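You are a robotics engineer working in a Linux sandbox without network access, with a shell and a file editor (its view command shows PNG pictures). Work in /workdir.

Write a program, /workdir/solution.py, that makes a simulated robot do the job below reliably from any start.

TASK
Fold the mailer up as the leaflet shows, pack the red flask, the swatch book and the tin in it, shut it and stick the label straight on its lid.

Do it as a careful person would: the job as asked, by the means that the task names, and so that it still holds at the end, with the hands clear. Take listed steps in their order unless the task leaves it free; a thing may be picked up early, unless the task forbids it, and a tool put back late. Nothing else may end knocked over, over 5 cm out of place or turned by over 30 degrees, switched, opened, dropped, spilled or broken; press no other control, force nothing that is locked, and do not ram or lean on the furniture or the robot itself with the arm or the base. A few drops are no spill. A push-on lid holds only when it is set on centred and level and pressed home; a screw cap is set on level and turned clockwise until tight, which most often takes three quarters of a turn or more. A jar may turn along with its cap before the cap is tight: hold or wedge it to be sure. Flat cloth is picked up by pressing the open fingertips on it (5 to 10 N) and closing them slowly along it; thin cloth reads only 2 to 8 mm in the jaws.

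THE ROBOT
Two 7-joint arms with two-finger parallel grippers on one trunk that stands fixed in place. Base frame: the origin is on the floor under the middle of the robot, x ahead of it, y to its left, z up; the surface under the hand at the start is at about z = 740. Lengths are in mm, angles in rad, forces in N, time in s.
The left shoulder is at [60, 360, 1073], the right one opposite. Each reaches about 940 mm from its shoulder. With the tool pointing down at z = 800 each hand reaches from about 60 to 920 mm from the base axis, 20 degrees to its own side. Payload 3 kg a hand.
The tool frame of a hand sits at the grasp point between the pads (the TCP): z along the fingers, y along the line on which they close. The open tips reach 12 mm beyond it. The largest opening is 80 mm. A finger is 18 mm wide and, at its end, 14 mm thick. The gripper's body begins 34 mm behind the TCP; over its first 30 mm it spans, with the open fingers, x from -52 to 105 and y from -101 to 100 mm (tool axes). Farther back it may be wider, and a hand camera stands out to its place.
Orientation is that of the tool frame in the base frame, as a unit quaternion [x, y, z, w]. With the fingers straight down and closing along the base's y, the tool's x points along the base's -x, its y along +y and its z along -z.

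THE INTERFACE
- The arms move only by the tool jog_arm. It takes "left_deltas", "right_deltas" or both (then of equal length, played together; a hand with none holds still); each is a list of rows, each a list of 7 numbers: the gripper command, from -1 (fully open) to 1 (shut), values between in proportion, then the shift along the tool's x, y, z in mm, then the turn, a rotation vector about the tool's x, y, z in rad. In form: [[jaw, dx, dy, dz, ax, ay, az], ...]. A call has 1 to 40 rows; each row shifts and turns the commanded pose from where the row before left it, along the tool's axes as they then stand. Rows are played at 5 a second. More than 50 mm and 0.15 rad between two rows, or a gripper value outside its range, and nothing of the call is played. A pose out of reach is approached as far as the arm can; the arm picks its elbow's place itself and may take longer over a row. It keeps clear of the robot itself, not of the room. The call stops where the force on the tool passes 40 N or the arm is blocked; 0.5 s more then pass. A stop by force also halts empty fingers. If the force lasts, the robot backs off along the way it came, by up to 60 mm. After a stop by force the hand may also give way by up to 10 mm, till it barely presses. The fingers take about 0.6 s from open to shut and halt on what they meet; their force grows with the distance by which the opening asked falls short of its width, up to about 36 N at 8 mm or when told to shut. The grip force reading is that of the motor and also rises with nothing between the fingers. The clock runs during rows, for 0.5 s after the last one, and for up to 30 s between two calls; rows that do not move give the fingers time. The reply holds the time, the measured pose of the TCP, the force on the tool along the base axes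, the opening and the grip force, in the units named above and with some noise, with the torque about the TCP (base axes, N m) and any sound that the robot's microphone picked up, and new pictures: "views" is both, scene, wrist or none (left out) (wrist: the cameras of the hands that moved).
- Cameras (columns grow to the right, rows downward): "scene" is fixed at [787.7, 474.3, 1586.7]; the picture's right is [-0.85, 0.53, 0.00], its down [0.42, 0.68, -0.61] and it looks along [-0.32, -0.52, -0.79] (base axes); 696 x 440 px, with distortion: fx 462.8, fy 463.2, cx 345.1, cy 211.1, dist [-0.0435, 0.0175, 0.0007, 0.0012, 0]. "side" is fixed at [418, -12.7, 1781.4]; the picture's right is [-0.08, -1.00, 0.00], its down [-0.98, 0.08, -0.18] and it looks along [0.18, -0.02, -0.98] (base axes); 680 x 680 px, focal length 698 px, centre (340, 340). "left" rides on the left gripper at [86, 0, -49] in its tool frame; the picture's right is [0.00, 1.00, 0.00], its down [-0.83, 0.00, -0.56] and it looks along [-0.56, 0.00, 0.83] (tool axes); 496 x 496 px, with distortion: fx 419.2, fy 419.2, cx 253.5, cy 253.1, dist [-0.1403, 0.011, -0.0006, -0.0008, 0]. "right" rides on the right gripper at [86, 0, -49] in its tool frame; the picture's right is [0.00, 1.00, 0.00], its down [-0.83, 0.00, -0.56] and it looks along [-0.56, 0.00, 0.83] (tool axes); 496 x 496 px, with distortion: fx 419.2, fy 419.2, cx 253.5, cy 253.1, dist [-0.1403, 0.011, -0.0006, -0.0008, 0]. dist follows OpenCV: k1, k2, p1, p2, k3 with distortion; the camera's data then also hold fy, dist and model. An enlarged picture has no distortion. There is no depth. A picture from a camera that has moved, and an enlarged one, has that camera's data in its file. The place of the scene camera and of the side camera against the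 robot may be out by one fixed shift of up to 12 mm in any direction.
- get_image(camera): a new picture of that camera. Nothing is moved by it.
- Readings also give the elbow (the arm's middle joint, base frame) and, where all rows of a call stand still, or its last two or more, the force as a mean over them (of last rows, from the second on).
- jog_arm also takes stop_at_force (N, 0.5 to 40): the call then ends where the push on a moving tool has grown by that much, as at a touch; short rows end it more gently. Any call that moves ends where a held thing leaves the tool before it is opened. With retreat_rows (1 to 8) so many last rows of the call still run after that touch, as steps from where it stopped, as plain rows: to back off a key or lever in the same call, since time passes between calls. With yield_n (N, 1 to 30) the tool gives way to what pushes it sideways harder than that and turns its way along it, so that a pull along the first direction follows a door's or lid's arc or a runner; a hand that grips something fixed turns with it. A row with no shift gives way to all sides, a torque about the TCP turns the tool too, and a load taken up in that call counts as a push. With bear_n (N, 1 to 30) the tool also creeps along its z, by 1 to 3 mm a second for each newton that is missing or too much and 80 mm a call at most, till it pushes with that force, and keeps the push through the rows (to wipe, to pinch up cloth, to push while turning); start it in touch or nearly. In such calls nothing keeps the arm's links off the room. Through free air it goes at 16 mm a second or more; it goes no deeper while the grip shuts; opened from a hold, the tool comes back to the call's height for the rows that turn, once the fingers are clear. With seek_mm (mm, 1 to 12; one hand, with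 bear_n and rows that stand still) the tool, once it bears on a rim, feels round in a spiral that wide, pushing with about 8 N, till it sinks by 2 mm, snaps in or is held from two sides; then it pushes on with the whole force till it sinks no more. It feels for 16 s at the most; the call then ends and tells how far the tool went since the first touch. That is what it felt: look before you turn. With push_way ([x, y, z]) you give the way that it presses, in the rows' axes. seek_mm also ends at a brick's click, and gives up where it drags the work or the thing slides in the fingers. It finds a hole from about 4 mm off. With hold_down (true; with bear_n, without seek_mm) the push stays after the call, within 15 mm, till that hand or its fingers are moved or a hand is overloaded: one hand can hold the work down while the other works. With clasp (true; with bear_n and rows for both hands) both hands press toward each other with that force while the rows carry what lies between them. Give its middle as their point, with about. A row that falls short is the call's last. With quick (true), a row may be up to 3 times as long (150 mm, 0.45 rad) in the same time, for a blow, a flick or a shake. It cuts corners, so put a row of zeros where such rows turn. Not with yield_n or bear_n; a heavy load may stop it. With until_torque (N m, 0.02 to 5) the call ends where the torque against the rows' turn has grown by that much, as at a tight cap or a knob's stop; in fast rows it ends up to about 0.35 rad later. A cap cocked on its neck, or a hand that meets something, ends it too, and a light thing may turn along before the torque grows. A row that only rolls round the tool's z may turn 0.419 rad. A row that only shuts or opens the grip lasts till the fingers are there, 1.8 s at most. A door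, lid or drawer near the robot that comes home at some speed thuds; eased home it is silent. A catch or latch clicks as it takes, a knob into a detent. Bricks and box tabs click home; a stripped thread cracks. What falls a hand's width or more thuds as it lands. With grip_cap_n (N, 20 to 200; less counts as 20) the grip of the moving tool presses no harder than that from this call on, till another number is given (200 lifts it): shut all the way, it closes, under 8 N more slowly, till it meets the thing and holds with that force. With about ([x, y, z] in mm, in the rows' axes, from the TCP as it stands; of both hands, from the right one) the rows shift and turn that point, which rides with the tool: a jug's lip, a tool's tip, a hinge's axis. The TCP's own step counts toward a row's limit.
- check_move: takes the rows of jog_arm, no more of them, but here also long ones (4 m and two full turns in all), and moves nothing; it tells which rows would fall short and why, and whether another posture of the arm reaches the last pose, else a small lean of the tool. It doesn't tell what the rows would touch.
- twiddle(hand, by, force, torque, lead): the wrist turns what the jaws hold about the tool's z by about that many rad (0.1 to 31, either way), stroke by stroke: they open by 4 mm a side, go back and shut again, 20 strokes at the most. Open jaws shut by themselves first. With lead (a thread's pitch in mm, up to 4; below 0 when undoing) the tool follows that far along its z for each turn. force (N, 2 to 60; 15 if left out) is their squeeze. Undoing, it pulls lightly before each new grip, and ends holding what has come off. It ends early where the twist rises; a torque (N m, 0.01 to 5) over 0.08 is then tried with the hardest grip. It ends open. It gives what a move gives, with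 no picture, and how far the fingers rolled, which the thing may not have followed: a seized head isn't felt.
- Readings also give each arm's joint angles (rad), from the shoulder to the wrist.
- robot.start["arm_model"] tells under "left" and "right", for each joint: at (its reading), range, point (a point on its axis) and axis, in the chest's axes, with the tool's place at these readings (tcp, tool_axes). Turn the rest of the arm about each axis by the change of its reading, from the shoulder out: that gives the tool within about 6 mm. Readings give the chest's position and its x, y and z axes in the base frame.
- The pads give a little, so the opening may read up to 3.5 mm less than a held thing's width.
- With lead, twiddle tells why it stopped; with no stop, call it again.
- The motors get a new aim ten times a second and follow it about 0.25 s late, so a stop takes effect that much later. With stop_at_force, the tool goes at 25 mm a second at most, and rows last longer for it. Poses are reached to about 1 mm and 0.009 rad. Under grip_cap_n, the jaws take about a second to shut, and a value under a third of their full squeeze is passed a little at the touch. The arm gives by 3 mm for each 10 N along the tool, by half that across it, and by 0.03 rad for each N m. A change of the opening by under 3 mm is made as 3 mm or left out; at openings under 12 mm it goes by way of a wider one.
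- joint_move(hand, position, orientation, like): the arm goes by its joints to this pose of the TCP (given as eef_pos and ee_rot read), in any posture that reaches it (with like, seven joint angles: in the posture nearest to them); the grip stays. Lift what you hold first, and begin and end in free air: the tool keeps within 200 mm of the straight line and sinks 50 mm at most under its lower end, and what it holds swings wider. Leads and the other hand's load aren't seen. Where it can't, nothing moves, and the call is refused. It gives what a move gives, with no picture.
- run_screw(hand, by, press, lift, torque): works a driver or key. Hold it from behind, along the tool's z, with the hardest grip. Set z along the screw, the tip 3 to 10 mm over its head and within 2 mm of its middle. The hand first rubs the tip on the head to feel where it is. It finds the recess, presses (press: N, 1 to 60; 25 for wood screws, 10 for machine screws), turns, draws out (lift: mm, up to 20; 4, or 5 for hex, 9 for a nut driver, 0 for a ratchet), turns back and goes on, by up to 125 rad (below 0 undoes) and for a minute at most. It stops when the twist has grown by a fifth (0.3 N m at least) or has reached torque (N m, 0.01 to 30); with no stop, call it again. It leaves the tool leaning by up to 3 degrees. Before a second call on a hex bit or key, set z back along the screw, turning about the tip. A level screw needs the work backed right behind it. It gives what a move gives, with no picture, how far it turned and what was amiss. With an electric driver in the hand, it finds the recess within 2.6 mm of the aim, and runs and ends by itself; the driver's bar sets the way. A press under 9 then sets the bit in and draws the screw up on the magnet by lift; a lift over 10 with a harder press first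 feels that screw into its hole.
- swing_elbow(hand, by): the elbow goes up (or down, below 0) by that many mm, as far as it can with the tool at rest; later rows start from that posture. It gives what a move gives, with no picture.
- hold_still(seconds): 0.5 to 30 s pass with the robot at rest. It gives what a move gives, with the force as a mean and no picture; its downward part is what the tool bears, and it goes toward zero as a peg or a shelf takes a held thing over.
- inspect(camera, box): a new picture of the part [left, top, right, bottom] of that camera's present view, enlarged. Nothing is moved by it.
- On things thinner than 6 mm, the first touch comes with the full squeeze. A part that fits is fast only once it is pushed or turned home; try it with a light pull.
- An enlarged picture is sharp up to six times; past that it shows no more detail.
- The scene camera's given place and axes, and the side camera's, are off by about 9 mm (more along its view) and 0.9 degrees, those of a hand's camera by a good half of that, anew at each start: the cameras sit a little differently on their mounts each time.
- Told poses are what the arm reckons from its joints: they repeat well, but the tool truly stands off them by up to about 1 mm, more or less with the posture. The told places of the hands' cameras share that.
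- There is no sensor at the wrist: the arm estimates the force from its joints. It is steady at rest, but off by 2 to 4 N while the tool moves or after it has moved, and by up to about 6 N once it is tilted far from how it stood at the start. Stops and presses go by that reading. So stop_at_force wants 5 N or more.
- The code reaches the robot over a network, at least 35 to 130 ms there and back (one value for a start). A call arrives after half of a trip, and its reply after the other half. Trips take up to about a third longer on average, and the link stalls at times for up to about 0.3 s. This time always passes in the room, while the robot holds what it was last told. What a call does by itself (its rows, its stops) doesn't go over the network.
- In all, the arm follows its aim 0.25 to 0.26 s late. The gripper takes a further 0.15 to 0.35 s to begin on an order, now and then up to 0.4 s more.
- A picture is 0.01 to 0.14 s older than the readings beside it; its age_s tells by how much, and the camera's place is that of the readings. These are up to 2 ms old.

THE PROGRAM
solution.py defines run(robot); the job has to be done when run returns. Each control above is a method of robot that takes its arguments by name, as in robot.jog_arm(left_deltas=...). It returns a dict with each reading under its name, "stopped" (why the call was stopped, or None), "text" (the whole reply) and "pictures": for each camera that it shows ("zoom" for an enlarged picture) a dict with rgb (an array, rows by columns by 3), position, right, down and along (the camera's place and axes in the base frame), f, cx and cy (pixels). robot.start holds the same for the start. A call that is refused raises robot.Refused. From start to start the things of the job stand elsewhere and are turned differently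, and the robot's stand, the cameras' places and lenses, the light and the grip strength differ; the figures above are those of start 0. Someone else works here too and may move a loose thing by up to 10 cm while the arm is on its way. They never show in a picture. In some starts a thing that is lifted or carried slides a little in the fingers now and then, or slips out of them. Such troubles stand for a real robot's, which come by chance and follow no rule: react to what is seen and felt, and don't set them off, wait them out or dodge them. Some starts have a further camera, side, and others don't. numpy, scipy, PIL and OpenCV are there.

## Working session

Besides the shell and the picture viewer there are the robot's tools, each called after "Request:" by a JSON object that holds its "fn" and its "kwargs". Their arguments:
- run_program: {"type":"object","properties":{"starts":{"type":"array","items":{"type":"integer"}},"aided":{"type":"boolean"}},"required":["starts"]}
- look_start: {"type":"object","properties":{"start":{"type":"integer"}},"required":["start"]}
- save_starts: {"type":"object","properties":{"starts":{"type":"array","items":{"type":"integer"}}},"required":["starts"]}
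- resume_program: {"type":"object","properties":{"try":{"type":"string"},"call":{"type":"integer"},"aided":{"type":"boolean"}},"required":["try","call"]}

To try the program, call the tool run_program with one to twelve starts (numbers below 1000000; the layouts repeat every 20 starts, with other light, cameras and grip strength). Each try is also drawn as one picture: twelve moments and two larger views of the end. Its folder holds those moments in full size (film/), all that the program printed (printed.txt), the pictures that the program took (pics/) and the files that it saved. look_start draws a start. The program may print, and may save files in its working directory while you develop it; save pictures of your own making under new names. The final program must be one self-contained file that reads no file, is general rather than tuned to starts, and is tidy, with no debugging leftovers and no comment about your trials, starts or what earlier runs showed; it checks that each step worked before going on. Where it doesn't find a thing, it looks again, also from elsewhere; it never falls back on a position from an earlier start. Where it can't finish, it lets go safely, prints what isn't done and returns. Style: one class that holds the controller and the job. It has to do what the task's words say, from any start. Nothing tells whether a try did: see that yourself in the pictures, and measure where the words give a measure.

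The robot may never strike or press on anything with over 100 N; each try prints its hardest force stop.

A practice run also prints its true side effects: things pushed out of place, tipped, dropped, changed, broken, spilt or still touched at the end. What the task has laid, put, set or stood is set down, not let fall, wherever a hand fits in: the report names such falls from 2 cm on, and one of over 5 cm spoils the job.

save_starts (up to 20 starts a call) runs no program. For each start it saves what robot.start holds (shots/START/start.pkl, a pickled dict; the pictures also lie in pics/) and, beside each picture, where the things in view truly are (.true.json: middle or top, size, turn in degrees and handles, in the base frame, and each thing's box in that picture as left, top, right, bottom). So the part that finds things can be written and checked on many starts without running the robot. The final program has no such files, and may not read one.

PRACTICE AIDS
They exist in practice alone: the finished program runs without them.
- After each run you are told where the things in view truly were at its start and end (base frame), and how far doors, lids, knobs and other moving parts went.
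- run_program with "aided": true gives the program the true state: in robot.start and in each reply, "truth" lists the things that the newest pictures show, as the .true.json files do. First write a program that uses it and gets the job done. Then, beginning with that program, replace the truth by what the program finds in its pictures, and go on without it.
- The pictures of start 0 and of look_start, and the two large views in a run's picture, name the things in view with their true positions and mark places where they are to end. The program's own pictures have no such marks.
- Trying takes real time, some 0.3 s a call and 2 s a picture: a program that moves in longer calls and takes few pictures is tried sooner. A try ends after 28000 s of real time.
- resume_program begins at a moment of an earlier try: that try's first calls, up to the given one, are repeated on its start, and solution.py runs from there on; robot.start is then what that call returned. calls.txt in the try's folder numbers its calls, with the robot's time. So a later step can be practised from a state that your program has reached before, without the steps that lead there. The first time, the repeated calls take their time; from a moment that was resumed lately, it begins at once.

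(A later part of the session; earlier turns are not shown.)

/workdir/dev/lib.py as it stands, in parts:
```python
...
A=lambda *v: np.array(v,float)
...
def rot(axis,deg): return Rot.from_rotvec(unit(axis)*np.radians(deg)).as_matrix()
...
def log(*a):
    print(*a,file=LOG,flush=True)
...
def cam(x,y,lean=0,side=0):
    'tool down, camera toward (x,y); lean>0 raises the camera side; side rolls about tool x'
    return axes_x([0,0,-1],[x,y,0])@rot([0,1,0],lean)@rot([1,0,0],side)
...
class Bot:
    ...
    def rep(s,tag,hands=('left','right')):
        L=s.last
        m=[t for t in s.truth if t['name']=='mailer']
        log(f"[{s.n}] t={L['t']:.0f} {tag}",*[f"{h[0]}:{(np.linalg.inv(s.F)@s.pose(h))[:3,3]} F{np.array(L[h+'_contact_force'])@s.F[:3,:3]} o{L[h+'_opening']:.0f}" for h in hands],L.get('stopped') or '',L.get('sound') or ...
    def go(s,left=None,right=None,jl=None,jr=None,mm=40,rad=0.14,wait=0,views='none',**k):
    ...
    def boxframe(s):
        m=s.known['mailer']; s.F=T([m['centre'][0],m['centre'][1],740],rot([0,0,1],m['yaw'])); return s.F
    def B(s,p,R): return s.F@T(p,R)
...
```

```bash
cd /workdir; ls; ls dev runs shots/0 shots/0/pics; cat dev/arm.py; cat dev/mont.py; cat dev/L
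```

```text
dev
pics
runs
shots
solution.py
start0
tmp
dev:
L
__pycache__
arm.py
lib.py
mont.py
summ.py
x_back.py

runs:
002_start5
003_start0
004_start5
005_start5
006_start5
007_start5
008_start5
009_start5
010_start5
011_start5
012_start5
013_start10
014_start10
015_start18
015_start38
015_start58
016_start18
017_start18
018_start18
019_start18
020_start18
021_start18
022_start18

shots/0:
pics
start.pkl

shots/0/pics:
000_left.json
000_left.png
000_left.true.json
000_right.json
000_right.png
000_right.true.json
000_scene.json
000_scene.png
000_scene.true.json
000_side.json
000_side.png
000_side.true.json
import sys; sys.path.insert(0,'/workdir/dev')
import pickle,numpy as np
from scipy.spatial.transform import Rotation as Rot
AM=pickle.load(open('/workdir/shots/0/start.pkl','rb'))['arm_model']; CH=np.array([0,0,1073.])
def rodr(a,t):
    K=np.array([[0,-a[2],a[1]],[a[2],0,-a[0]],[-a[1],a[0],0]]); return np.eye(3)+np.sin(t)*K+(1-np.cos(t))*K@K
class Arm:
    def __init__(s,h):
        m=AM[h]; s.h=h; s.q0=np.array(m['at']); s.P=np.array(m['point'])+CH; s.A=np.array(m['axis']); s.A/=np.linalg.norm(s.A,axis=1)[:,None]
        s.rng=np.array(m['range']); s.M=np.eye(4); s.M[:3,:3]=Rot.from_matrix(np.array(m['tool_axes']).T).as_matrix(); s.M[:3,3]=np.array(m['tcp'])+CH
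        P,Ax=s.P,s.A; sg=1 if h=='right' else -1
        side=Ax[5]*sg; f=Ax[4]*sg; up=np.array([0,0,1.]); W=P[4]; top=P[6]+up*107
        s.caps=[(2,P[0],P[2],62),(3,P[3]-Ax[3]*45,P[3]+Ax[3]*45,60),(4,W-f*384,W-f*230,56),(4,W-f*220+side*30,W+side*80,50),
                (5,W,top,50),(5,top+up*5,P[6]+up*50,46),(6,P[6]+up*50,P[6]+up*20,44)]
        t=lambda *p:(s.M@np.array([*p,1.]))[:3]
        s.caps+=[(6,t(0,-72,-62),t(0,72,-62),31),(6,t(88,0,-49),t(30,0,-90),18),(6,t(0,0,-125),t(0,-65*1,-125),28),(6,t(0,0,-125),t(0,65*1,-125),22),(6,t(0,0,0),t(0,0,-40),14)]
    def chain(s,q):
        G=np.eye(4); out=[]; ax=[]; pt=[]
        for i in range(7):
            ax.append(G[:3,:3]@s.A[i]); pt.append(G[:3,:3]@s.P[i]+G[:3,3])
            E=np.eye(4); E[:3,:3]=rodr(s.A[i],q[i]-s.q0[i]); E[:3,3]=s.P[i]-E[:3,:3]@s.P[i]; G=G@E; out.append(G)
        return out,np.array(ax),np.array(pt)
    def fk(s,q): return s.chain(q)[0][-1]@s.M
    def step(s,q,Tg,n=6,pull=0.0):
        for _ in range(n):
            G,ax,pt=s.chain(q); Tc=G[-1]@s.M
            e=np.r_[(Tg[:3,3]-Tc[:3,3])/1000,Rot.from_matrix(Tg[:3,:3]@Tc[:3,:3].T).as_rotvec()*.3]
            J=np.vstack([np.cross(ax,Tc[:3,3]-pt).T/1000,ax.T*.3]); w=np.ones(7)
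            for _ in range(3):
                Jw=J*w; Ji=Jw.T@np.linalg.inv(Jw@Jw.T+1e-5*np.eye(6)); d=w*(Ji@e)
                if pull: d+=w*((np.eye(7)-Ji@Jw)@(pull*(s.q0-q)*[1,1,1,1,1,1,0]))
                bad=((q+d<s.rng[:,0])|(q+d>s.rng[:,1]))&(w>0)
                if not bad.any(): break
                w[bad]=0
            d*=min(1,.3/np.abs(d).max()) if np.abs(d).max()>0 else 1
            q=np.clip(q+d,s.rng[:,0],s.rng[:,1])
        return q
    def go(s,q,Tg,pull=0.02):
        T0=s.fk(q); rv=Rot.from_matrix(T0[:3,:3].T@Tg[:3,:3]).as_rotvec(); d=Tg[:3,3]-T0[:3,3]
        n=int(max(np.linalg.norm(d)/50,np.linalg.norm(rv)/.2))+1
        for i in range(1,n+1):
            Ti=np.eye(4); Ti[:3,:3]=T0[:3,:3]@Rot.from_rotvec(rv*i/n).as_matrix(); Ti[:3,3]=T0[:3,3]+d*i/n; q=s.step(q,Ti,2,pull)
        q=s.step(q,Tg,3); Tc=s.fk(q)
        return q,np.linalg.norm(Tc[:3,3]-Tg[:3,3])+100*np.linalg.norm(Rot.from_matrix(Tg[:3,:3]@Tc[:3,:3].T).as_rotvec())
    def balls(s,q):
        G=s.chain(q)[0]; out=[]
        for k,(i,a,b,r) in enumerate(s.caps):
            for u in np.linspace(0,1,int(np.linalg.norm(a-b)/15)+2): out.append([*(G[i][:3,:3]@(a+(b-a)*u)+G[i][:3,3]),r,k])
        return np.array(out)
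    def margin(s,q): m=np.minimum(q-s.rng[:,0],s.rng[:,1]-q); return round(float(m.min()),2),int(m.argmin())+1
NAMES='upper elbow fore bar wrist wrist2 flange palm cam bump cable finger'.split()
ARM={h:Arm(h) for h in('left','right')}
def gap(ql,qr):
    a=ARM['left'].balls(ql); b=ARM['right'].balls(qr)
    D=np.linalg.norm(a[:,None,:3]-b[None,:,:3],axis=2)-a[:,None,3]-b[None,:,3]; i,j=np.unravel_index(D.argmin(),D.shape)
    return round(float(D.min())),NAMES[int(a[i,4])],NAMES[int(b[j,4])]
def low(h,q):
    a=ARM[h].balls(q); a=a[a[:,4]<7]; return round(float((a[:,2]-a[:,3]).min()-740))
def solve(h,Tg,via=None):
    a=ARM[h]; q=a.q0
    for v in (via or []): q,_=a.go(q,v)
    return a.go(q,Tg)
import sys,cv2,numpy as np,glob,os
# usage: mont.py cols size pattern...
cols=int(sys.argv[1]); sz=int(sys.argv[2]); fs=[]
last=sorted(glob.glob('/workdir/runs/*'))[-1]
for p in sys.argv[3:]: fs+=sorted(glob.glob(p if p.startswith(('/','runs','tmp')) else last+'/'+p))
ims=[]
for f in fs:
    i=cv2.imread(f); k=sz/max(i.shape[:2]); i=cv2.resize(i,None,fx=k,fy=k,interpolation=cv2.INTER_AREA if k<1 else cv2.INTER_CUBIC)
    g=min(2.2,200/np.percentile(i,97)); i=np.clip(i*g,0,255).astype('uint8')
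    cv2.putText(i,os.path.basename(f)[:-4],(3,14),0,0.5,(0,255,255),1); ims.append(i)
H=max(i.shape[0] for i in ims); W=max(i.shape[1] for i in ims)
ims=[cv2.copyMakeBorder(i,0,H-i.shape[0],0,W-i.shape[1],0) for i in ims]
while len(ims)%cols: ims.append(ims[0]*0)
cv2.imwrite('/workdir/tmp/a.png',np.vstack([np.hstack(ims[i:i+cols]) for i in range(0,len(ims),cols)]))
#!/bin/bash
d=$(ls -d /workdir/runs/* | tail -1); echo $d; cat $d/log.txt | cut -c1-${1:-400}; grep -A30 Traceback $d/printed.txt | tail -8
```

View /workdir/start0/pics/000_scene.png

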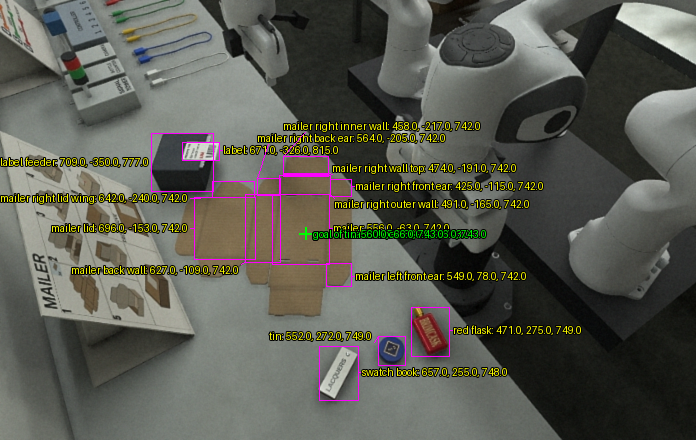

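```bash
cd /workdir; cat runs/022_start18/log.txt | cut -c1-260; ls runs/022_start18 runs/014_start10 runs/014_start10/film; cat runs/014_start10/log.txt | cut -c1-260; cat shots/18/pics/000_scene.true.json | python3 -c "
import json,sys
d=json.load(sys.stdin)
print(type(d))
for t in (d if isinstance(d,list) else d.get('things',d)): print(json.dumps(t)[:330])"
```

```text
[1] t=46 off r:[  0.3 102.6  50. ] F[1.4 1.3 1. ] o0   | bw=81 lbe=-1 rbe=-1 ([542.0, 18.0, 741.0], -149.0, 0)
[2] t=50 on r:[-0.8 34.2 41.8] F[ 3.2 12.4  8.8] o0   | bw=138 lbe=-7 l=-29 rbe=-7 ([542.0, 19.0, 741.0], -149.0, 0)
[3] t=55 dwell 5 r:[-1.  33.7 41.5] F[ 2.5 11.4  8.2] o0   | bw=139 lbe=-8 l=-30 rbe=-8 ([542.0, 19.0, 741.0], -149.0, 0)
[4] t=58 off r:[  0.5 103.   49.2] F[ 0.4 -0.6  0.1] o0   | bw=83 l=-8 ([542.0, 19.0, 741.0], -149.0, 0)
[5] t=62 on r:[ 0.3 34.2 41. ] F[ 4.5 12.3  9.7] o0   | bw=139 lbe=-8 l=-30 rbe=-8 ([543.0, 19.0, 741.0], -149.0, 0)
[6] t=73 dwell 10 r:[-0.  33.7 40.8] F[ 3.3 11.7  9.2] o0   | bw=139 lbe=-9 l=-30 rbe=-9 ([543.0, 20.0, 741.0], -149.0, 0)
[7] t=76 off r:[  0.4 102.8  49.7] F[1.  0.8 0.5] o0   | bw=84 l=-9 ([543.0, 20.0, 741.0], -149.0, 0)
[8] t=80 on r:[ 0.1 34.  41.1] F[ 4.5 11.3 10.1] o0   | bw=139 lbe=-8 l=-30 rbe=-8 ([543.0, 20.0, 741.0], -149.0, 0)
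[9] t=100 dwell 20 r:[ 0.  33.2 41. ] F[ 3.2 10.1  9.6] o0   | bw=139 lbe=-9 l=-31 rbe=-9 ([543.0, 20.0, 741.0], -149.0, 0)
[10] t=103 off r:[  0.3 102.5  48.9] F[-0.2  1.   0.1] o0   | bw=84 l=-9 ([543.0, 20.0, 741.0], -149.0, 0)
[11] t=107 on r:[ 0.4 33.8 41. ] F[ 5.4 12.1  9. ] o0   | bw=139 lbe=-8 l=-30 rbe=-8 ([543.0, 20.0, 741.0], -149.0, 0)
[12] t=138 dwell 30 r:[-0.1 33.1 40.7] F[ 3.5 10.9  8.5] o0   | bw=139 lbe=-9 l=-31 rbe=-9 ([543.0, 21.0, 741.0], -149.0, 0)
[13] t=141 off r:[  0.4 102.6  49.4] F[0.4 0.5 0.4] o0   | bw=84 l=-9 ([543.0, 21.0, 741.0], -149.0, 0)
[14] t=145 on r:[ 0.3 33.4 40.8] F[ 6.6 12.9 10.2] o0   | bw=139 lbe=-8 l=-30 rbe=-8 ([543.0, 21.0, 741.0], -149.0, 0)
[15] t=176 dwell 30 r:[-0.1 33.  40.7] F[ 4.5 11.3  9.3] o0   | bw=139 lbe=-9 l=-31 rbe=-9 ([543.0, 22.0, 741.0], -149.0, 0)
[16] t=178 off r:[  0.6 102.4  49.4] F[-0.1 -0.5 -0.4] o0   | bw=84 l=-9 ([543.0, 21.0, 741.0], -149.0, 0)
[17] t=209 rest r:[  0.6 102.4  49.5] F[-0.  -0.4 -0.2] o0   | bw=84 l=-9 ([543.0, 20.0, 741.0], -149.0, 0)
runs/014_start10:
calls.txt
film
film.png
log.txt
pics
printed.txt
solution.py

runs/014_start10/film:
00_0s.png
01_6s.png
02_12s.png
03_18s.png
04_24s.png
05_32s.png
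06_37s.png
07_56s.png
08_62s.png
09_70s.png
10_76s.png
11_79s.png

runs/022_start18:
calls.txt
film
film.png
log.txt
printed.txt
solution.py
[4] t=8 hold l:[  28.5 -171.4   18.5] F[ 3.9 -0.8  3.2] o80 r:[ 26.8 -18.3  17.6] F[ 2.6  5.8 18.9] o80   |  ([584.0, 25.0, 741.0], -179.0, 0)
[5] t=10 0 l:[  28.7 -167.3   13.1] F[ 3.4 -8.6  3.5] o79   |  ([584.0, 25.0, 741.0], -179.0, 0)
[6] t=12 10 l:[  28.7 -166.2   20.9] F[ 1.6 -9.1 -1. ] o79   | fw=8 ([584.0, 25.0, 741.0], -179.0, 0)
[7] t=14 20 l:[  28.5 -164.7   29.4] F[-0.4 -9.1 -1.5] o79   | fw=17 ([584.0, 25.0, 741.0], -179.0, 0)
[8] t=16 30 l:[  28.5 -160.4   38.4] F[  2.5 -10.4   1. ] o78   | fw=27 ([584.0, 25.0, 741.0], -179.0, 0)
[9] t=18 45 l:[  28.4 -152.    50.8] F[  3.6 -12.7   6.9] o78   | fw=44 ([584.0, 25.0, 741.0], -179.0, 0)
[10] t=20 60 l:[  27.7 -141.9   57.9] F[  4.5 -15.1   6.3] o79   | fw=54 ([585.0, 23.0, 741.0], -179.0, 0)
[11] t=21 off l:[  28.  -177.7   60.7] F[2.3 2.7 1.6] o80   | fw=24 ([585.0, 23.0, 741.0], -179.0, 0)
[14] t=27 hold l:[  28.6 -178.1   59.8] F[1.8 2.2 2.2] o80 r:[29.1 78.7 17.3] F[ 5.3  3.3 19.1] o80   | fw=24 ([585.0, 24.0, 742.0], -179.0, 0)
[15] t=32 90 l:[  27.7 -110.6   54.8] F[ 2.4 -4.1  5.4] o80   | fw=90 ([586.0, 23.0, 741.0], -179.0, 0)
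[16] t=34 100 l:[  27.8 -104.1   54.6] F[-0.3 -4.2  5.8] o80 r:[30.4 81.4 17.3] F[ 2.1  2.6 17.5] o80   | fw=99 ([586.0, 23.0, 741.0], -179.0, 0)
[17] t=36 off l:[  28.7 -164.4   53.4] F[0.9 3.  1.6] o80   | fw=50 ([586.0, 23.0, 742.0], -179.0, 0)
[18] t=37 100 l:[  28.7 -103.5   53.8] F[ 1.  -4.4  4.1] o80 r:[30.3 81.2 17.3] F[ 3.4  3.1 18. ] o80   | fw=100 ([586.0, 23.0, 742.0], -179.0, 0)
[19] t=39 off l:[  28.8 -164.7   53.1] F[2.2 1.5 1.6] o80   | fw=53 ([586.0, 23.0, 742.0], -179.0, 0)
[20] t=41 100 l:[  28.1 -103.2   53.9] F[ 1.8 -4.6  6.1] o80 r:[30.3 81.2 17.3] F[ 3.3  3.  17.9] o80   | fw=101 ([586.0, 23.0, 742.0], -179.0, 0)
[21] t=56 dwell l:[  28.1 -103.3   53.8] F[ 1.6 -3.9  6.1] o80   | fw=101 ([587.0, 23.0, 742.0], -179.0, 0)
[22] t=58 off l:[  28.3 -164.6   53.7] F[0.4 1.9 1.5] o80   | fw=59 ([587.0, 23.0, 742.0], -179.0, 0)
[23] t=60 115 l:[ 28.3 -93.2  50.6] F[-0.4 -4.6  6.2] o80 r:[30.1 81.1 17.3] F[ 2.9  2.7 17.8] o80   | fw=116 ([587.0, 23.0, 741.0], -179.0, 0)
[24] t=62 off l:[  28.8 -164.5   53.1] F[0.7 2.1 2.1] o80   | fw=63 ([587.0, 23.0, 742.0], -179.0, 0)
[25] t=65 125 l:[ 28.2 -86.6  46.4] F[ 1.  -3.3  5.9] o80 r:[30.1 81.  17.3] F[ 2.7  2.5 17.7] o80   | fw=127 ([587.0, 23.0, 741.0], -179.0, 0)
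[26] t=67 off l:[  29.  -163.6   52.7] F[2.  1.  0.8] o80   | fw=69 ([587.0, 23.0, 742.0], -179.0, 0)
[27] t=70 135 l:[ 28.2 -81.6  42. ] F[ 1.7 -4.6  6.1] o79 r:[30.1 81.  17.3] F[ 0.9  2.7 17.1] o80   | fw=136 lfe=-2 rfe=-2 ([587.0, 23.0, 741.0], -179.0, 0)
[28] t=73 off l:[  28.9 -163.9   52.4] F[1.2 0.8 2.8] o80   | fw=74 rfe=-1 ([587.0, 23.0, 742.0], -179.0, 0)
[29] t=76 150 l:[ 28.4 -77.2  36.8] F[ 3.4 -9.9 14.9] o78 r:[30.  81.1 17.3] F[ 0.6  2.9 16.7] o80   | fw=143 lfe=-10 rfe=-10 ([587.0, 23.0, 741.0], -179.0, 0)
[30] t=79 off l:[  28.4 -164.6   52.7] F[2.1 2.1 3.4] o80   | fw=80 ([587.0, 23.0, 742.0], -179.0, 0)
<class 'dict'>
{"name": "mailer", "centre": [542.0, 18.0, 742.0], "size": [186.0, 113.0, 3.0], "yaw": -149.0, "tilt": 0, "foot_top_z": [740.0, 743.0], "box": [303, 207, 382, 259]}
{"name": "red flask", "centre": [513.0, 276.0, 749.0], "size": [44.0, 92.0, 18.0], "yaw": 25.0, "tilt": 0, "foot_top_z": [740.0, 758.0], "box": [274, 177, 306, 195]}
{"name": "mailer inside", "top": [544.0, 15.0, 743.0], "size": [142.0, 86.0], "yaw": -149.0}
{"name": "swatch book", "centre": [590.0, 340.0, 748.0], "size": [32.0, 88.0, 16.0], "yaw": 2.0, "tilt": 0, "foot_top_z": [740.0, 756.0], "box": [292, 158, 316, 179]}
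{"name": "tin", "centre": [415.0, 385.0, 749.0], "size": [48.0, 48.0, 18.0], "yaw": -53.0, "tilt": 0, "foot_top_z": [740.0, 758.0], "box": [231, 170, 249, 184]}
{"name": "label", "centre": [451.0, -357.0, 815.0], "size": [56.0, 76.0, 0.0], "yaw": -65.0, "tilt": 0, "foot_top_z": [815.0, 816.0], "box": [374, 297, 423, 333]}
{"name": "mailer tuck flap", "centre": [667.0, -192.0, 741.0], "handles": [[676.0, -206.0, 741.0]], "moves": "turns", "axis": [-0.86, -0.51, 0.0], "pivot": [655.0, -172.0, 741.0], "now": 0.0, "shut_open": [90.0, 0.0], "box": [415, 240, 459, 282]}
{"name": "mailer lid", "centre": [627.0, -125.0, 742.0], "moves": "turns", "axis": [-0.86, -0.51, 0.0], "pivot": [599.0, -78.0, 742.0], "now": 0.0, "shut_open": [90.0, 0.0], "box": [368, 226, 443, 279]}
{"name": "mailer left lid wing", "centre": [715.0, -74.0, 742.0], "handles": [[737.0, -75.0, 742.0]], "moves": "turns", "axis": [0.51, -0.86, 0.0], "pivot": [697.0, -81.0, 742.0], "now": 0.0, "shut_open": [90.0, 0.0], "box": [402, 222, 441, 238]}
{"name": "mailer right lid wing", "centre": [540.0, -178.0, 742.0], "handles": [[531.0, -198.0, 742.0]], "moves": "turns", "axis": [-0.51, 0.86, 0.0], "pivot": [556.0, -166.0, 742.0], "now": -0.0, "shut_open": [90.0, 0.0], "box": [368, 263, 410, 286]}
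{"name": "mailer back wall", "centre": [585.0, -54.0, 742.0], "moves": "turns", "axis": [-0.86, -0.51, 0.0], "pivot": [571.0, -30.0, 742.0], "now": -0.1, "shut_open": [90.0, 0.0], "box": [345, 219, 402, 265]}
{"name": "mailer left front ear", "centre": [598.0, 148.0, 742.0], "handles": [[617.0, 155.0, 742.0]], "moves": "turns", "axis": [0.51, -0.86, 0.0], "pivot": [575.0, 137.0, 742.0], "now": -0.0, "shut_open": [90.0, 0.0], "box": [326, 194, 350, 207]}
{"name": "label feeder", "centre": [491.0, -338.0, 777.0], "size": [120.0, 118.0, 75.0], "yaw": -65.0, "tilt": 0, "foot_top_z": [740.0, 815.0], "box": [370, 274, 454, 359]}
{"name": "mailer left back ear", "centre": [683.0, 6.0, 742.0], "handles": [[697.0, 19.0, 742.0]], "moves": "turns", "axis": [0.51, -0.86, 0.0], "pivot": [662.0, -9.0, 742.0], "now": -0.0, "shut_open": [90.0, 0.0], "box": [383, 209, 405, 225]}
{"name": "mailer right back ear", "centre": [486.0, -112.0, 742.0], "handles": [[467.0, -119.0, 742.0]], "moves": "turns", "axis": [-0.51, 0.86, 0.0], "pivot": [508.0, -101.0, 742.0], "now": -0.0, "shut_open": [90.0, 0.0], "box": [335, 258, 365, 276]}
{"name": "mailer leaflet", "centre": [882.0, 18.0, 873.0], "size": [420.0, 193.0, 265.0], "yaw": -90.0, "tilt": 0, "foot_top_z": [740.0, 1005.0], "box": [383, 102, 547, 245]}
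```

```bash
cd /workdir; python3 - <<'E'
import json
for s in range(20):
    k={}
    for c in('scene','side','left','right'):
        try: d=json.load(open(f'shots/{s}/pics/000_{c}.true.json'))
        except: continue
        L=[v for v in d.values() if isinstance(v,list)][0]
        for t in L: k[t['name']]=t
    g=lambda n:(('%4d %4d %4d'%(*k[n]['centre'][:2],k[n]['yaw'])) if n in k else '-'*14)
    print('%2d'%s,'M',g('mailer'),'| feeder',g('label feeder'),'| leaf',g('mailer leaflet'),'| fl',g('red flask'),'| bk',g('swatch book'),'| tin',g('tin')[:9])
E
cat > solution.py <<'E'
import sys,os; sys.path.insert(0,'/workdir/dev')
from lib import *
VAR=int(os.getcwd().split('start')[-1])//20 if 'start' in os.getcwd() else 0
@exp
def run(b):
    b.boxframe(); B=b.B; F=b.F
    z=[13.2,11,13.2][VAR]; y=[0,0,84][VAR]
    R=cam(0,1)
    b.go(left=B((0,y,60),R),jl=80)
    b.go(left=B((0,y,21),R),mm=15)
    b.go(left=B((0,y,z),R),mm=2,wait=2); b.rep('hold',['left'])
    P=b.cmd['left'].copy()
    P[:3,3]+=A(-60,0,0); b.go(left=P.copy(),mm=10,wait=2); b.rep('x-60',['left'])
    P[:3,3]+=A(0,40,0); b.go(left=P.copy(),mm=10,wait=2); b.rep('y+40',['left'])
    for d in(15,30,-45):
        P[:3,:3]=rot([0,0,1],d)@P[:3,:3]; b.go(left=P.copy(),rad=.07,wait=2); b.rep(f'turn {d}',['left']); log(np.array(b.last['left_torque'])*10)
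    P[2,3]+=50; b.go(left=P.copy(),mm=15); b.rep('up',['left'])
E
```

```text
 0 M  556  -63 -123 | feeder  709 -350 -122 | leaf -------------- | fl  471  275  169 | bk  657  255  120 | tin  552  272
 1 M  401  -75  -49 | feeder -------------- | leaf  797   32  -94 | fl  381  247  -84 | bk  419  427  -93 | tin  575  234
 2 M  415  -63 -100 | feeder  599 -433  -94 | leaf  791  -18  -94 | fl  492  134   63 | bk  478  263 -120 | tin  306  137
 3 M  446  -42 -106 | feeder  491 -355  -53 | leaf  829 -165  -97 | fl  393  159  132 | bk  437  349  164 | tin  550  257
 4 M  432 -154  -79 | feeder  548 -426  -61 | leaf  838  -93  -91 | fl  437  214  -77 | bk  513   75  156 | tin  394  128
 5 M  343  -25  -86 | feeder  554 -321  -77 | leaf  756   -2  -96 | fl  476  262  -54 | bk  535  368   62 | tin  277  300
 6 M  372   -3  -82 | feeder -------------- | leaf -------------- | fl  372  249   68 | bk  538  309  114 | tin  430  347
 7 M  386    8  150 | feeder  505 -328  -77 | leaf  808   24  -88 | fl  307  224 -104 | bk  574  287  -22 | tin  411  366
 8 M  395  -37 -104 | feeder -------------- | leaf -------------- | fl  326  192  -82 | bk  539  206 -167 | tin  553   74
 9 M  481   54  -94 | feeder -------------- | leaf -------------- | fl  348  179  140 | bk  406  342   98 | tin  611  352
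10 M  583   22 -179 | feeder -------------- | leaf -------------- | fl  461  173  166 | bk  682  219  158 | tin  599  242
11 M  490  -27 -103 | feeder  550 -371  -75 | leaf -------------- | fl  548  296   57 | bk  666  191 -134 | tin  761  270
12 M  435   68   55 | feeder -------------- | leaf -------------- | fl  389  490  -97 | bk  501  354 -103 | tin  329  327
13 M  552   94 -100 | feeder -------------- | leaf -------------- | fl  508  267    2 | bk  584  389  172 | tin  742  284
14 M  398  -25 -121 | feeder  464 -353 -115 | leaf -------------- | fl  250  207   -6 | bk  314  291   84 | tin  362  210
15 M  340  -38  -90 | feeder  543 -298  -93 | leaf  800  -96  -91 | fl  578  169  -79 | bk  379  303   18 | tin  633  291
16 M  364   -5 -105 | feeder  575 -257 -121 | leaf  805  114  -85 | fl  509  312 -167 | bk  512  443  175 | tin  400  291
17 M  417   -7 -108 | feeder  596 -308 -108 | leaf -------------- | fl  538  257  -94 | bk  334  380  -27 | tin  549  364
18 M  542   18 -149 | feeder  491 -338  -65 | leaf  882   18  -90 | fl  513  276   25 | bk  590  340    2 | tin  415  385
19 M  490  -49 -105 | feeder  555 -355 -105 | leaf -------------- | fl  392  253   32 | bk  707  218   13 | tin  562  371
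```

Request:
{"fn": "run_program", "kwargs": {"starts": [18,38,58], "aided": true}}

```text
start 18: the program ran to its end; ended at 14 s after 7 calls; force stops 1, the hardest at 45 N; side effects: proof box is still touched; picture: runs/023_start18/film.png
truly, at the start (base frame, mm): mailer middle [542.0, 18.0, 742.0], turned -149.0 degrees; red flask middle [513.0, 276.0, 749.0], turned 25.0 degrees; mailer inside top [544.0, 15.0, 743.0], turned -149.0 degrees; swatch book middle [590.0, 340.0, 748.0], turned 2.0 degrees; tin middle [415.0, 385.0, 749.0], turned -53.0 degrees; label middle [451.0, -357.0, 815.0], turned -65.0 degrees; mailer tuck flap middle [667.0, -192.0, 741.0], turned to 0.0 degrees (shut 90.0, open 0.0); mailer lid middle [627.0, -125.0, 742.0], turned to 0.0 degrees (shut 90.0, open 0.0); mailer left lid wing middle [715.0, -74.0, 742.0], turned to 0.0 degrees (shut 90.0, open 0.0); mailer right lid wing middle [540.0, -178.0, 742.0], turned to -0.0 degrees (shut 90.0, open 0.0); mailer back wall middle [585.0, -54.0, 742.0], turned to -0.1 degrees (shut 90.0, open 0.0); mailer left front ear middle [598.0, 148.0, 742.0], turned to -0.0 degrees (shut 90.0, open 0.0); label feeder middle [491.0, -338.0, 777.0], turned -65.0 degrees; mailer left back ear middle [683.0, 6.0, 742.0], turned to -0.0 degrees (shut 90.0, open 0.0); mailer right back ear middle [486.0, -112.0, 742.0], turned to -0.0 degrees (shut 90.0, open 0.0); mailer leaflet middle [882.0, 18.0, 873.0], turned -90.0 degrees
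truly, at the end (base frame, mm): mailer middle [532.0, 41.0, 742.0], turned -147.0 degrees; red flask middle [513.0, 276.0, 749.0], turned 25.0 degrees; mailer inside top [534.0, 38.0, 743.0], turned -147.0 degrees; swatch book middle [590.0, 340.0, 748.0], turned 2.0 degrees; tin middle [415.0, 385.0, 749.0], turned -53.0 degrees; label middle [451.0, -357.0, 815.0], turned -65.0 degrees; mailer front wall middle [487.0, 112.0, 742.0], turned to 0.3 degrees (shut 90.0, open 0.0); mailer right front ear middle [391.0, 49.0, 742.0], turned to 0.2 degrees (shut 90.0, open 0.0); mailer right outer wall middle [430.0, -24.0, 742.0], turned to 0.1 degrees (shut 90.0, open 0.0); mailer right wall top middle [404.0, -41.0, 742.0], turned to 0.0 degrees (shut 90.0, open 0.0); mailer back wall middle [578.0, -30.0, 742.0], turned to -0.0 degrees (shut 90.0, open 0.0); mailer left front ear middle [584.0, 173.0, 742.0], turned to 0.2 degrees (shut 90.0, open 0.0); mailer left outer wall middle [634.0, 106.0, 742.0], turned to 0.1 degrees (shut 90.0, open 0.0); mailer right back ear middle [480.0, -90.0, 742.0], turned to 0.0 degrees (shut 90.0, open 0.0); mailer right inner wall middle [379.0, -57.0, 742.0], turned to 0.0 degrees (shut 90.0, open 0.0); mailer left wall top middle [660.0, 123.0, 742.0], turned to -0.0 degrees (shut 90.0, open 0.0)
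truly, parts that move: mailer tuck flap turns from 90 (shut) to 0 (open) degrees: 0 at the start, 0 to 0 on the way, 0 at the end; mailer lid turns from 90 (shut) to 0 (open) degrees: 0 at the start, 0 to 0 on the way, 0 at the end; mailer left lid wing turns from 90 (shut) to 0 (open) degrees: 0 at the start, 0 to 0 on the way, 0 at the end; mailer right lid wing turns from 90 (shut) to 0 (open) degrees: -0 at the start, -0 to -0 on the way, -0 at the end; mailer back wall turns from 90 (shut) to 0 (open) degrees: -0.1 at the start, -0.1 to -0 on the way, -0 at the end; mailer left front ear turns from 90 (shut) to 0 (open) degrees: -0 at the start, -0 to 0.2 on the way, 0.2 at the end; mailer left back ear turns from 90 (shut) to 0 (open) degrees: -0 at the start, -0 to -0 on the way, 0 at the end; mailer right back ear turns from 90 (shut) to 0 (open) degrees: -0 at the start, -0 to -0 on the way, 0 at the end

start 38: the program ran to its end; ended at 14 s after 7 calls; force stops 1, the hardest at 40 N; side effects: proof box is still touched; picture: runs/023_start38/film.png
truly, at the start (base frame, mm): mailer middle [542.0, 18.0, 742.0], turned -149.0 degrees; red flask middle [513.0, 276.0, 749.0], turned 25.0 degrees; mailer inside top [544.0, 15.0, 743.0], turned -149.0 degrees; swatch book middle [590.0, 340.0, 748.0], turned 2.0 degrees; tin middle [415.0, 385.0, 749.0], turned -53.0 degrees; label middle [451.0, -357.0, 815.0], turned -65.0 degrees; mailer lid middle [627.0, -125.0, 742.0], turned to 0.0 degrees (shut 90.0, open 0.0); mailer tuck flap middle [667.0, -192.0, 741.0], turned to 0.0 degrees (shut 90.0, open 0.0); mailer left lid wing middle [715.0, -73.0, 742.0], turned to 0.0 degrees (shut 90.0, open 0.0); mailer back wall middle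 [585.0, -54.0, 742.0], turned to -0.1 degrees (shut 90.0, open 0.0); mailer right lid wing middle [540.0, -178.0, 742.0], turned to -0.0 degrees (shut 90.0, open 0.0); mailer left back ear middle [683.0, 6.0, 742.0], turned to -0.0 degrees (shut 90.0, open 0.0); mailer leaflet middle [882.0, 19.0, 873.0], turned -90.0 degrees; mailer right back ear middle [486.0, -112.0, 742.0], turned to -0.0 degrees (shut 90.0, open 0.0); mailer left outer wall middle [645.0, 80.0, 742.0], turned to 0.0 degrees (shut 90.0, open 0.0); label feeder middle [491.0, -338.0, 777.0], turned -65.0 degrees
truly, at the end (base frame, mm): mailer middle [520.0, 39.0, 741.0], turned -147.0 degrees; red flask middle [513.0, 276.0, 749.0], turned 25.0 degrees; mailer inside top [523.0, 36.0, 743.0], turned -147.0 degrees; swatch book middle [590.0, 340.0, 748.0], turned 2.0 degrees; tin middle [415.0, 385.0, 749.0], turned -53.0 degrees; label middle [451.0, -357.0, 815.0], turned -65.0 degrees; mailer front wall middle [475.0, 110.0, 742.0], turned to 0.2 degrees (shut 90.0, open 0.0); mailer right front ear middle [379.0, 47.0, 742.0], turned to 0.2 degrees (shut 90.0, open 0.0); mailer right outer wall middle [418.0, -26.0, 742.0], turned to 0.0 degrees (shut 90.0, open 0.0); mailer back wall middle [566.0, -32.0, 741.0], turned to -0.0 degrees (shut 90.0, open 0.0); mailer right wall top middle [392.0, -42.0, 742.0], turned to -0.0 degrees (shut 90.0, open 0.0); mailer left front ear middle [573.0, 171.0, 742.0], turned to 0.0 degrees (shut 90.0, open 0.0); mailer left outer wall middle [622.0, 104.0, 742.0], turned to 0.0 degrees (shut 90.0, open 0.0); mailer right back ear middle [468.0, -92.0, 742.0], turned to 0.1 degrees (shut 90.0, open 0.0); mailer right inner wall middle [367.0, -59.0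, 742.0], turned to -0.0 degrees (shut 90.0, open 0.0); mailer left wall top middle [648.0, 121.0, 742.0], turned to -0.0 degrees (shut 90.0, open 0.0)
truly, parts that move: mailer lid turns from 90 (shut) to 0 (open) degrees: 0 at the start, 0 to 0 on the way, 0 at the end; mailer tuck flap turns from 90 (shut) to 0 (open) degrees: 0 at the start, 0 to 0 on the way, 0 at the end; mailer left lid wing turns from 90 (shut) to 0 (open) degrees: 0 at the start, 0 to 0 on the way, 0 at the end; mailer back wall turns from 90 (shut) to 0 (open) degrees: -0.1 at the start, -0.1 to 0 on the way, -0 at the end; mailer right lid wing turns from 90 (shut) to 0 (open) degrees: -0 at the start, -0 to -0 on the way, -0 at the end; mailer left back ear turns from 90 (shut) to 0 (open) degrees: -0 at the start, -0 to 0.1 on the way, 0.1 at the end; mailer right back ear turns from 90 (shut) to 0 (open) degrees: -0 at the start, -0 to 0.1 on the way, 0.1 at the end; mailer left outer wall turns from 90 (shut) to 0 (open) degrees: 0 at the start, 0 to 0 on the way, 0 at the end

start 58: the program ran to its end; ended at 4 s after 2 calls; force stops 0; side effects: none; picture: runs/023_start58/film.png
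truly, at the start (base frame, mm): mailer middle [542.0, 18.0, 742.0], turned -149.0 degrees; red flask middle [513.0, 276.0, 749.0], turned 25.0 degrees; mailer inside top [544.0, 15.0, 743.0], turned -149.0 degrees; swatch book middle [590.0, 340.0, 748.0], turned 2.0 degrees; tin middle [415.0, 385.0, 749.0], turned -53.0 degrees; label middle [451.0, -357.0, 815.0], turned -65.0 degrees; mailer right lid wing middle [540.0, -178.0, 742.0], turned to -0.0 degrees (shut 90.0, open 0.0); mailer right back ear middle [486.0, -112.0, 742.0], turned to -0.0 degrees (shut 90.0, open 0.0); mailer lid middle [627.0, -125.0, 742.0], turned to 0.0 degrees (shut 90.0, open 0.0); mailer back wall middle [585.0, -54.0, 742.0], turned to -0.1 degrees (shut 90.0, open 0.0); label feeder middle [491.0, -338.0, 777.0], turned -65.0 degrees; mailer right outer wall middle [438.0, -44.0, 742.0], turned to -0.0 degrees (shut 90.0, open 0.0); mailer right wall top middle [411.0, -60.0, 742.0], turned to -0.0 degrees (shut 90.0, open 0.0); mailer right inner wall middle [385.0, -75.0, 742.0], turned to 0.0 degrees (shut 90.0, open 0.0); mailer tuck flap middle [667.0, -192.0, 741.0], turned to 0.0 degrees (shut 90.0, open 0.0); mailer front wall middle [499.0, 90.0, 742.0], turned to -0.0 degrees (shut 90.0, open 0.0)
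truly, at the end (base frame, mm): mailer middle [542.0, 18.0, 742.0], turned -149.0 degrees; red flask middle [513.0, 276.0, 749.0], turned 25.0 degrees; mailer inside top [544.0, 15.0, 743.0], turned -149.0 degrees; swatch book middle [590.0, 340.0, 748.0], turned 2.0 degrees; tin middle [415.0, 385.0, 749.0], turned -53.0 degrees; label middle [451.0, -357.0, 815.0], turned -65.0 degrees; mailer back wall middle [585.0, -54.0, 742.0], turned to -0.1 degrees (shut 90.0, open 0.0); mailer left back ear middle [683.0, 6.0, 742.0], turned to -0.0 degrees (shut 90.0, open 0.0); mailer left outer wall middle [646.0, 80.0, 742.0], turned to 0.0 degrees (shut 90.0, open 0.0); mailer front wall middle [499.0, 90.0, 742.0], turned to -0.0 degrees (shut 90.0, open 0.0); mailer lid middle [627.0, -125.0, 742.0], turned to 0.0 degrees (shut 90.0, open 0.0); mailer right back ear middle [486.0, -112.0, 742.0], turned to -0.0 degrees (shut 90.0, open 0.0); mailer right outer wall middle [438.0, -44.0, 742.0], turned to -0.0 degrees (shut 90.0, open 0.0); mailer left wall top middle [672.0, 96.0, 742.0], turned to 0.0 degrees (shut 90.0, open 0.0); mailer left lid wing middle [715.0, -74.0, 742.0], turned to 0.0 degrees (shut 90.0, open 0.0); mailer left front ear middle [598.0, 148.0, 742.0], turned to -0.0 degrees (shut 90.0, open 0.0)
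truly, parts that move: mailer right lid wing turns from 90 (shut) to 0 (open) degrees: -0 at the start, -0 to -0 on the way, -0 at the end; mailer right back ear turns from 90 (shut) to 0 (open) degrees: -0 at the start, -0 to -0 on the way, -0 at the end; mailer lid turns from 90 (shut) to 0 (open) degrees: 0 at the start, 0 to 0 on the way, 0 at the end; mailer back wall turns from 90 (shut) to 0 (open) degrees: -0.1 at the start, -0.1 to -0.1 on the way, -0.1 at the end; mailer right outer wall turns from 90 (shut) to 0 (open) degrees: -0 at the start, -0 to -0 on the way, -0 at the end; mailer right wall top turns from 90 (shut) to 0 (open) degrees: -0 at the start, -0 to -0 on the way, -0 at the end; mailer right inner wall turns from 90 (shut) to 0 (open) degrees: 0 at the start, 0 to 0 on the way, 0 at the end; mailer tuck flap turns from 90 (shut) to 0 (open) degrees: 0 at the start, 0 to 0 on the way, 0 at the end
```

```bash
cd /workdir; for d in $(ls -d runs/* | tail -3); do echo $d; cut -c1-200 $d/log.txt; done
```

```text
runs/023_start18
[3] t=8 hold l:[ 0.2  0.5 14.6] F[ 1.5 -0.9  2.7] o80   |  ([542.0, 18.0, 741.0], -149.0, 0)
[4] t=10 x-60 l:[ 51.4 -31.6  15.1] F[0.2 0.8 2.7] o80   |  ([533.0, 18.0, 741.0], -148.0, 0)
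[5] t=12 y+40 l:[ 31.3 -65.2  14.9] F[1.  2.4 3.5] o80   |  ([532.0, 28.0, 742.0], -149.0, 0)
  !! call 6 stopped in row 4 (left hand): the force on the tool passed its limit at 45 N (the readings
[6] t=14 ABORT l:[ 24.2 -73.9  15.3] F[ 0.2 -0.7 -1.4] o80 r:[ -4.7 246.1 276.4] F[-0.3 -1.2  0. ] o80   |  ([532.0, 41.0, 742.0], -147.0, 0)
runs/023_start38
[3] t=9 hold l:[-0.2 -0.1 15.2] F[ 0.9 -3.7 11.5] o80   |  ([542.0, 18.0, 741.0], -149.0, 0)
[4] t=11 x-60 l:[ 50.4 -31.   15.2] F[-3.2  1.9  9.5] o80   |  ([520.0, 20.0, 741.0], -148.0, 0)
[5] t=13 y+40 l:[ 30.8 -64.4  15.2] F[ 0.5  2.8 10.6] o80   |  ([521.0, 37.0, 741.0], -149.0, 0)
  !! call 6 stopped in row 3 (left hand): the force on the tool passed its limit at 40 N (the readings
[6] t=14 ABORT l:[ 30.3 -65.5  15.5] F[-1.4 -0.1  0.1] o80 r:[-28.5 195.6 297.2] F[-0.4 -1.5 -0.4] o80   |  ([520.0, 39.0, 741.0], -147.0, 0)
runs/023_start58
  ?? off left 58.6 ['left hand out of reach, approached as far as the arm can: row 14 (row 14: the arm would meet the other arm; short by 3.0 mm and 0.017 rad)', "left joints allow a turn about the to
[1] t=4 ABORT l:[-6.7 37.5 95. ] F[ 1.8 -2.2  1.7] o80 r:[102.9 126.6 331.1] F[ 0.3 -2.  -0.7] o80   |  ([542.0, 18.0, 742.0], -149.0, 0)
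```

```bash
cd /workdir
cat runs/014_start10/solution.py; cat runs/021_start18/log.txt | cut -c1-220; ls pics | head; ls runs/003_start0 runs/002_start5
```

```text
import sys; sys.path.insert(0,'/workdir/dev')
from lib import *
@exp
def run(b):
    b.boxframe(); B=b.B
    RL=cam(1,0,0,0); RR=cam(0,1,-18); x=28
    def L(y,z): return B((x,y-54,z),RL)
    b.go(right=B((x,-15,60),RR),left=L(-118,60),jl=80,jr=80)
    b.go(right=B((x,-15,21),RR),left=L(-118,18),mm=15)
    b.hold('right',18); b.rep('hold')
    z=12.7
    def P(a,r): return L(-56.5-r*C(a),z+r*S(a))
    b.go(left=[P(0,59),P(0,53.5)],mm=1.5,wait=1); b.rep('0',['left'])
    a0=0
    for a1 in (10,20,30,45,60):
        b.go(left=[P(a,53.5-a/40) for a in np.arange(a0+2.5,a1+1,2.5)],wait=2); b.rep(f'{a1}',['left']); a0=a1
    b.go(left=L(-125,60)); b.rep('off',['left'])
    if b.known['mailer front wall']['now']<10: return
    b.go(right=[B((x,-15,40),RR),B((x,80,40),RR),B((x,80,21),RR)],mm=15)
    b.hold('right',18); b.rep('hold')
    b.boxframe()
    b.go(left=[P(22,62),*line(P(22,62),P(27,53),2)]+[P(a,53) @T([0,0,(a-25)/5.5]) for a in range(30,91,5)],wait=2); b.rep('90',['left'])
    def cyc(a1,dw=0):
        b.go(left=[P(a,41) for a in range(90,a1+1,5)],wait=2); b.rep(f'{a1}')
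        if dw: b.call('hold_still',seconds=dw); b.rep('dwell',['left'])
        b.go(left=[P(a,41) for a in range(a1,89,-15)]+[L(-111,z+41)],wait=2); b.rep('off',['left'])
    cyc(100);cyc(100);cyc(100,15);cyc(115);cyc(125);cyc(135);cyc(150)
[3] t=6 hold l:[  0.2 -35.   17.1] F[ 2.9 -5.1 17. ] o80 r:[ -0.2 286.6  12.5] F[0.8 0.2 1.3] o0   |  ([542.0, 18.0, 741.0], -149.0, 0)
[4] t=8 0 r:[  0.2 283.4  12.3] F[2.1 4.  1. ] o0   |  ([542.0, 18.0, 741.0], -149.0, 0)
[5] t=12 P1 r:[ -0.  234.3 134.9] F[-0.5  6.   3. ] o0   | bw=8 l=37 tf=6 ([542.0, 18.0, 741.0], -149.0, 0)
[6] t=14 P1 off r:[ -0.1 293.9  54.6] F[ 1.3  1.7 -0.7] o0   | l=14 tf=1 ([542.0, 18.0, 741.0], -149.0, 0)
[7] t=22 P15 r:[  1.   19.2 188.5] F[0.4 0.3 2. ] o0   | bw=77 l=40 tf=4 ([542.0, 18.0, 741.0], -149.0, 0)
[8] t=25 P15 off r:[ -0.4 250.5 119.3] F[-0.4  0.6  0.5] o0   | bw=34 l=18 tf=1 ([542.0, 18.0, 741.0], -149.0, 0)
[10] t=28 P2 r:[  0.1 200.9  19.5] F[-0.9  0.1  1. ] o0   | bw=34 l=18 tf=1 ([542.0, 18.0, 741.0], -149.0, 0)
[11] t=30 P2 r:[  0.4 147.   17.4] F[0.6 0.7 0.6] o0   | bw=42 l=19 ([542.0, 18.0, 741.0], -149.0, 0)
[12] t=31 P2 r:[  0.3 126.3  34.7] F[0.3 1.3 1.2] o0   | bw=56 l=21 ([542.0, 18.0, 741.0], -149.0, 0)
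[13] t=33 P2 r:[ 0.  99.6 49.3] F[-0.9  2.6  1.2] o0   | bw=69 l=25 ([542.0, 18.0, 741.0], -149.0, 0)
[14] t=34 P2 r:[ 0.6 80.2 53.7] F[-0.6  4.6 -0.8] o0   | bw=80 l=22 ([542.0, 18.0, 742.0], -149.0, 0)
[16] t=36 P3 90 l:[ -0.2 -34.1  17.1] F[ 2.2 -3.3 16.5] o80 r:[ 0.6 69.9 56.2] F[ 0.7  3.7 -1. ] o0   | bw=93 l=19 ([542.0, 18.0, 742.0], -149.0, 0)
[17] t=37 P3 100 l:[ -0.3 -34.   17.1] F[ 2.2 -3.2 16.5] o80 r:[ 0.2 62.2 56.5] F[1.7 3.5 0.5] o0   | bw=102 l=19 ([542.0, 18.0, 741.0], -149.0, 0)
[18] t=38 P3 110 l:[ -0.3 -34.   17.1] F[ 1.7 -2.9 16.5] o80 r:[ 0.1 55.  55. ] F[0.4 6.4 2. ] o0   | bw=110 l=11 ([542.0, 18.0, 741.0], -149.0, 0)
[19] t=40 P3 120 l:[ -0.3 -34.   17.1] F[ 2.1 -3.  16.5] o80 r:[ 0.3 48.2 52.6] F[-1.1  8.1  1.6] o0   | bw=119 ([542.0, 18.0, 741.0], -149.0, 0)
[20] t=41 P3 130 l:[ -0.3 -34.1  17.1] F[ 1.9 -3.1 16.8] o80 r:[-0.1 40.9 48.3] F[-0.9  6.5  2.3] o0   | bw=128 l=-13 ([542.0, 18.0, 741.0], -149.0, 0)
[21] t=42 P3 140 l:[ -0.4 -34.2  17.1] F[ 1.8 -3.6 16.3] o80 r:[-0.1 36.3 45.1] F[3.  7.7 7.4] o0   | bw=135 l=-23 ([542.0, 18.0, 741.0], -149.0, 0)
[22] t=44 P3 150 l:[ -0.5 -34.5  17. ] F[ 1.4 -4.5 16.3] o80 r:[-0.2 32.7 41.6] F[ 6.7 11.3 15. ] o0   | bw=140 lbe=-11 l=-33 rbe=-11 ([542.0, 18.0, 741.0], -149.0, 0)
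  ?? off right 11.0 ["right joints allow a turn about the tool's z of: [4.363, -2.618]"]
[23] t=45 ABORT l:[ -0.6 -34.5  17. ] F[ 1.1 -4.9 16.1] o80 r:[-0.5 28.9 37.3] F[ 7.2 11.4 21. ] o0   | bw=147 lbe=-27 l=-45 rbe=-27 ([542.0, 18.0, 741.0], -149.0, 0)
runs/002_start5:
calls.txt
film
film.png
pics
printed.txt
solution.py

runs/003_start0:
calls.txt
film
film.png
pics
printed.txt
solution.py
```

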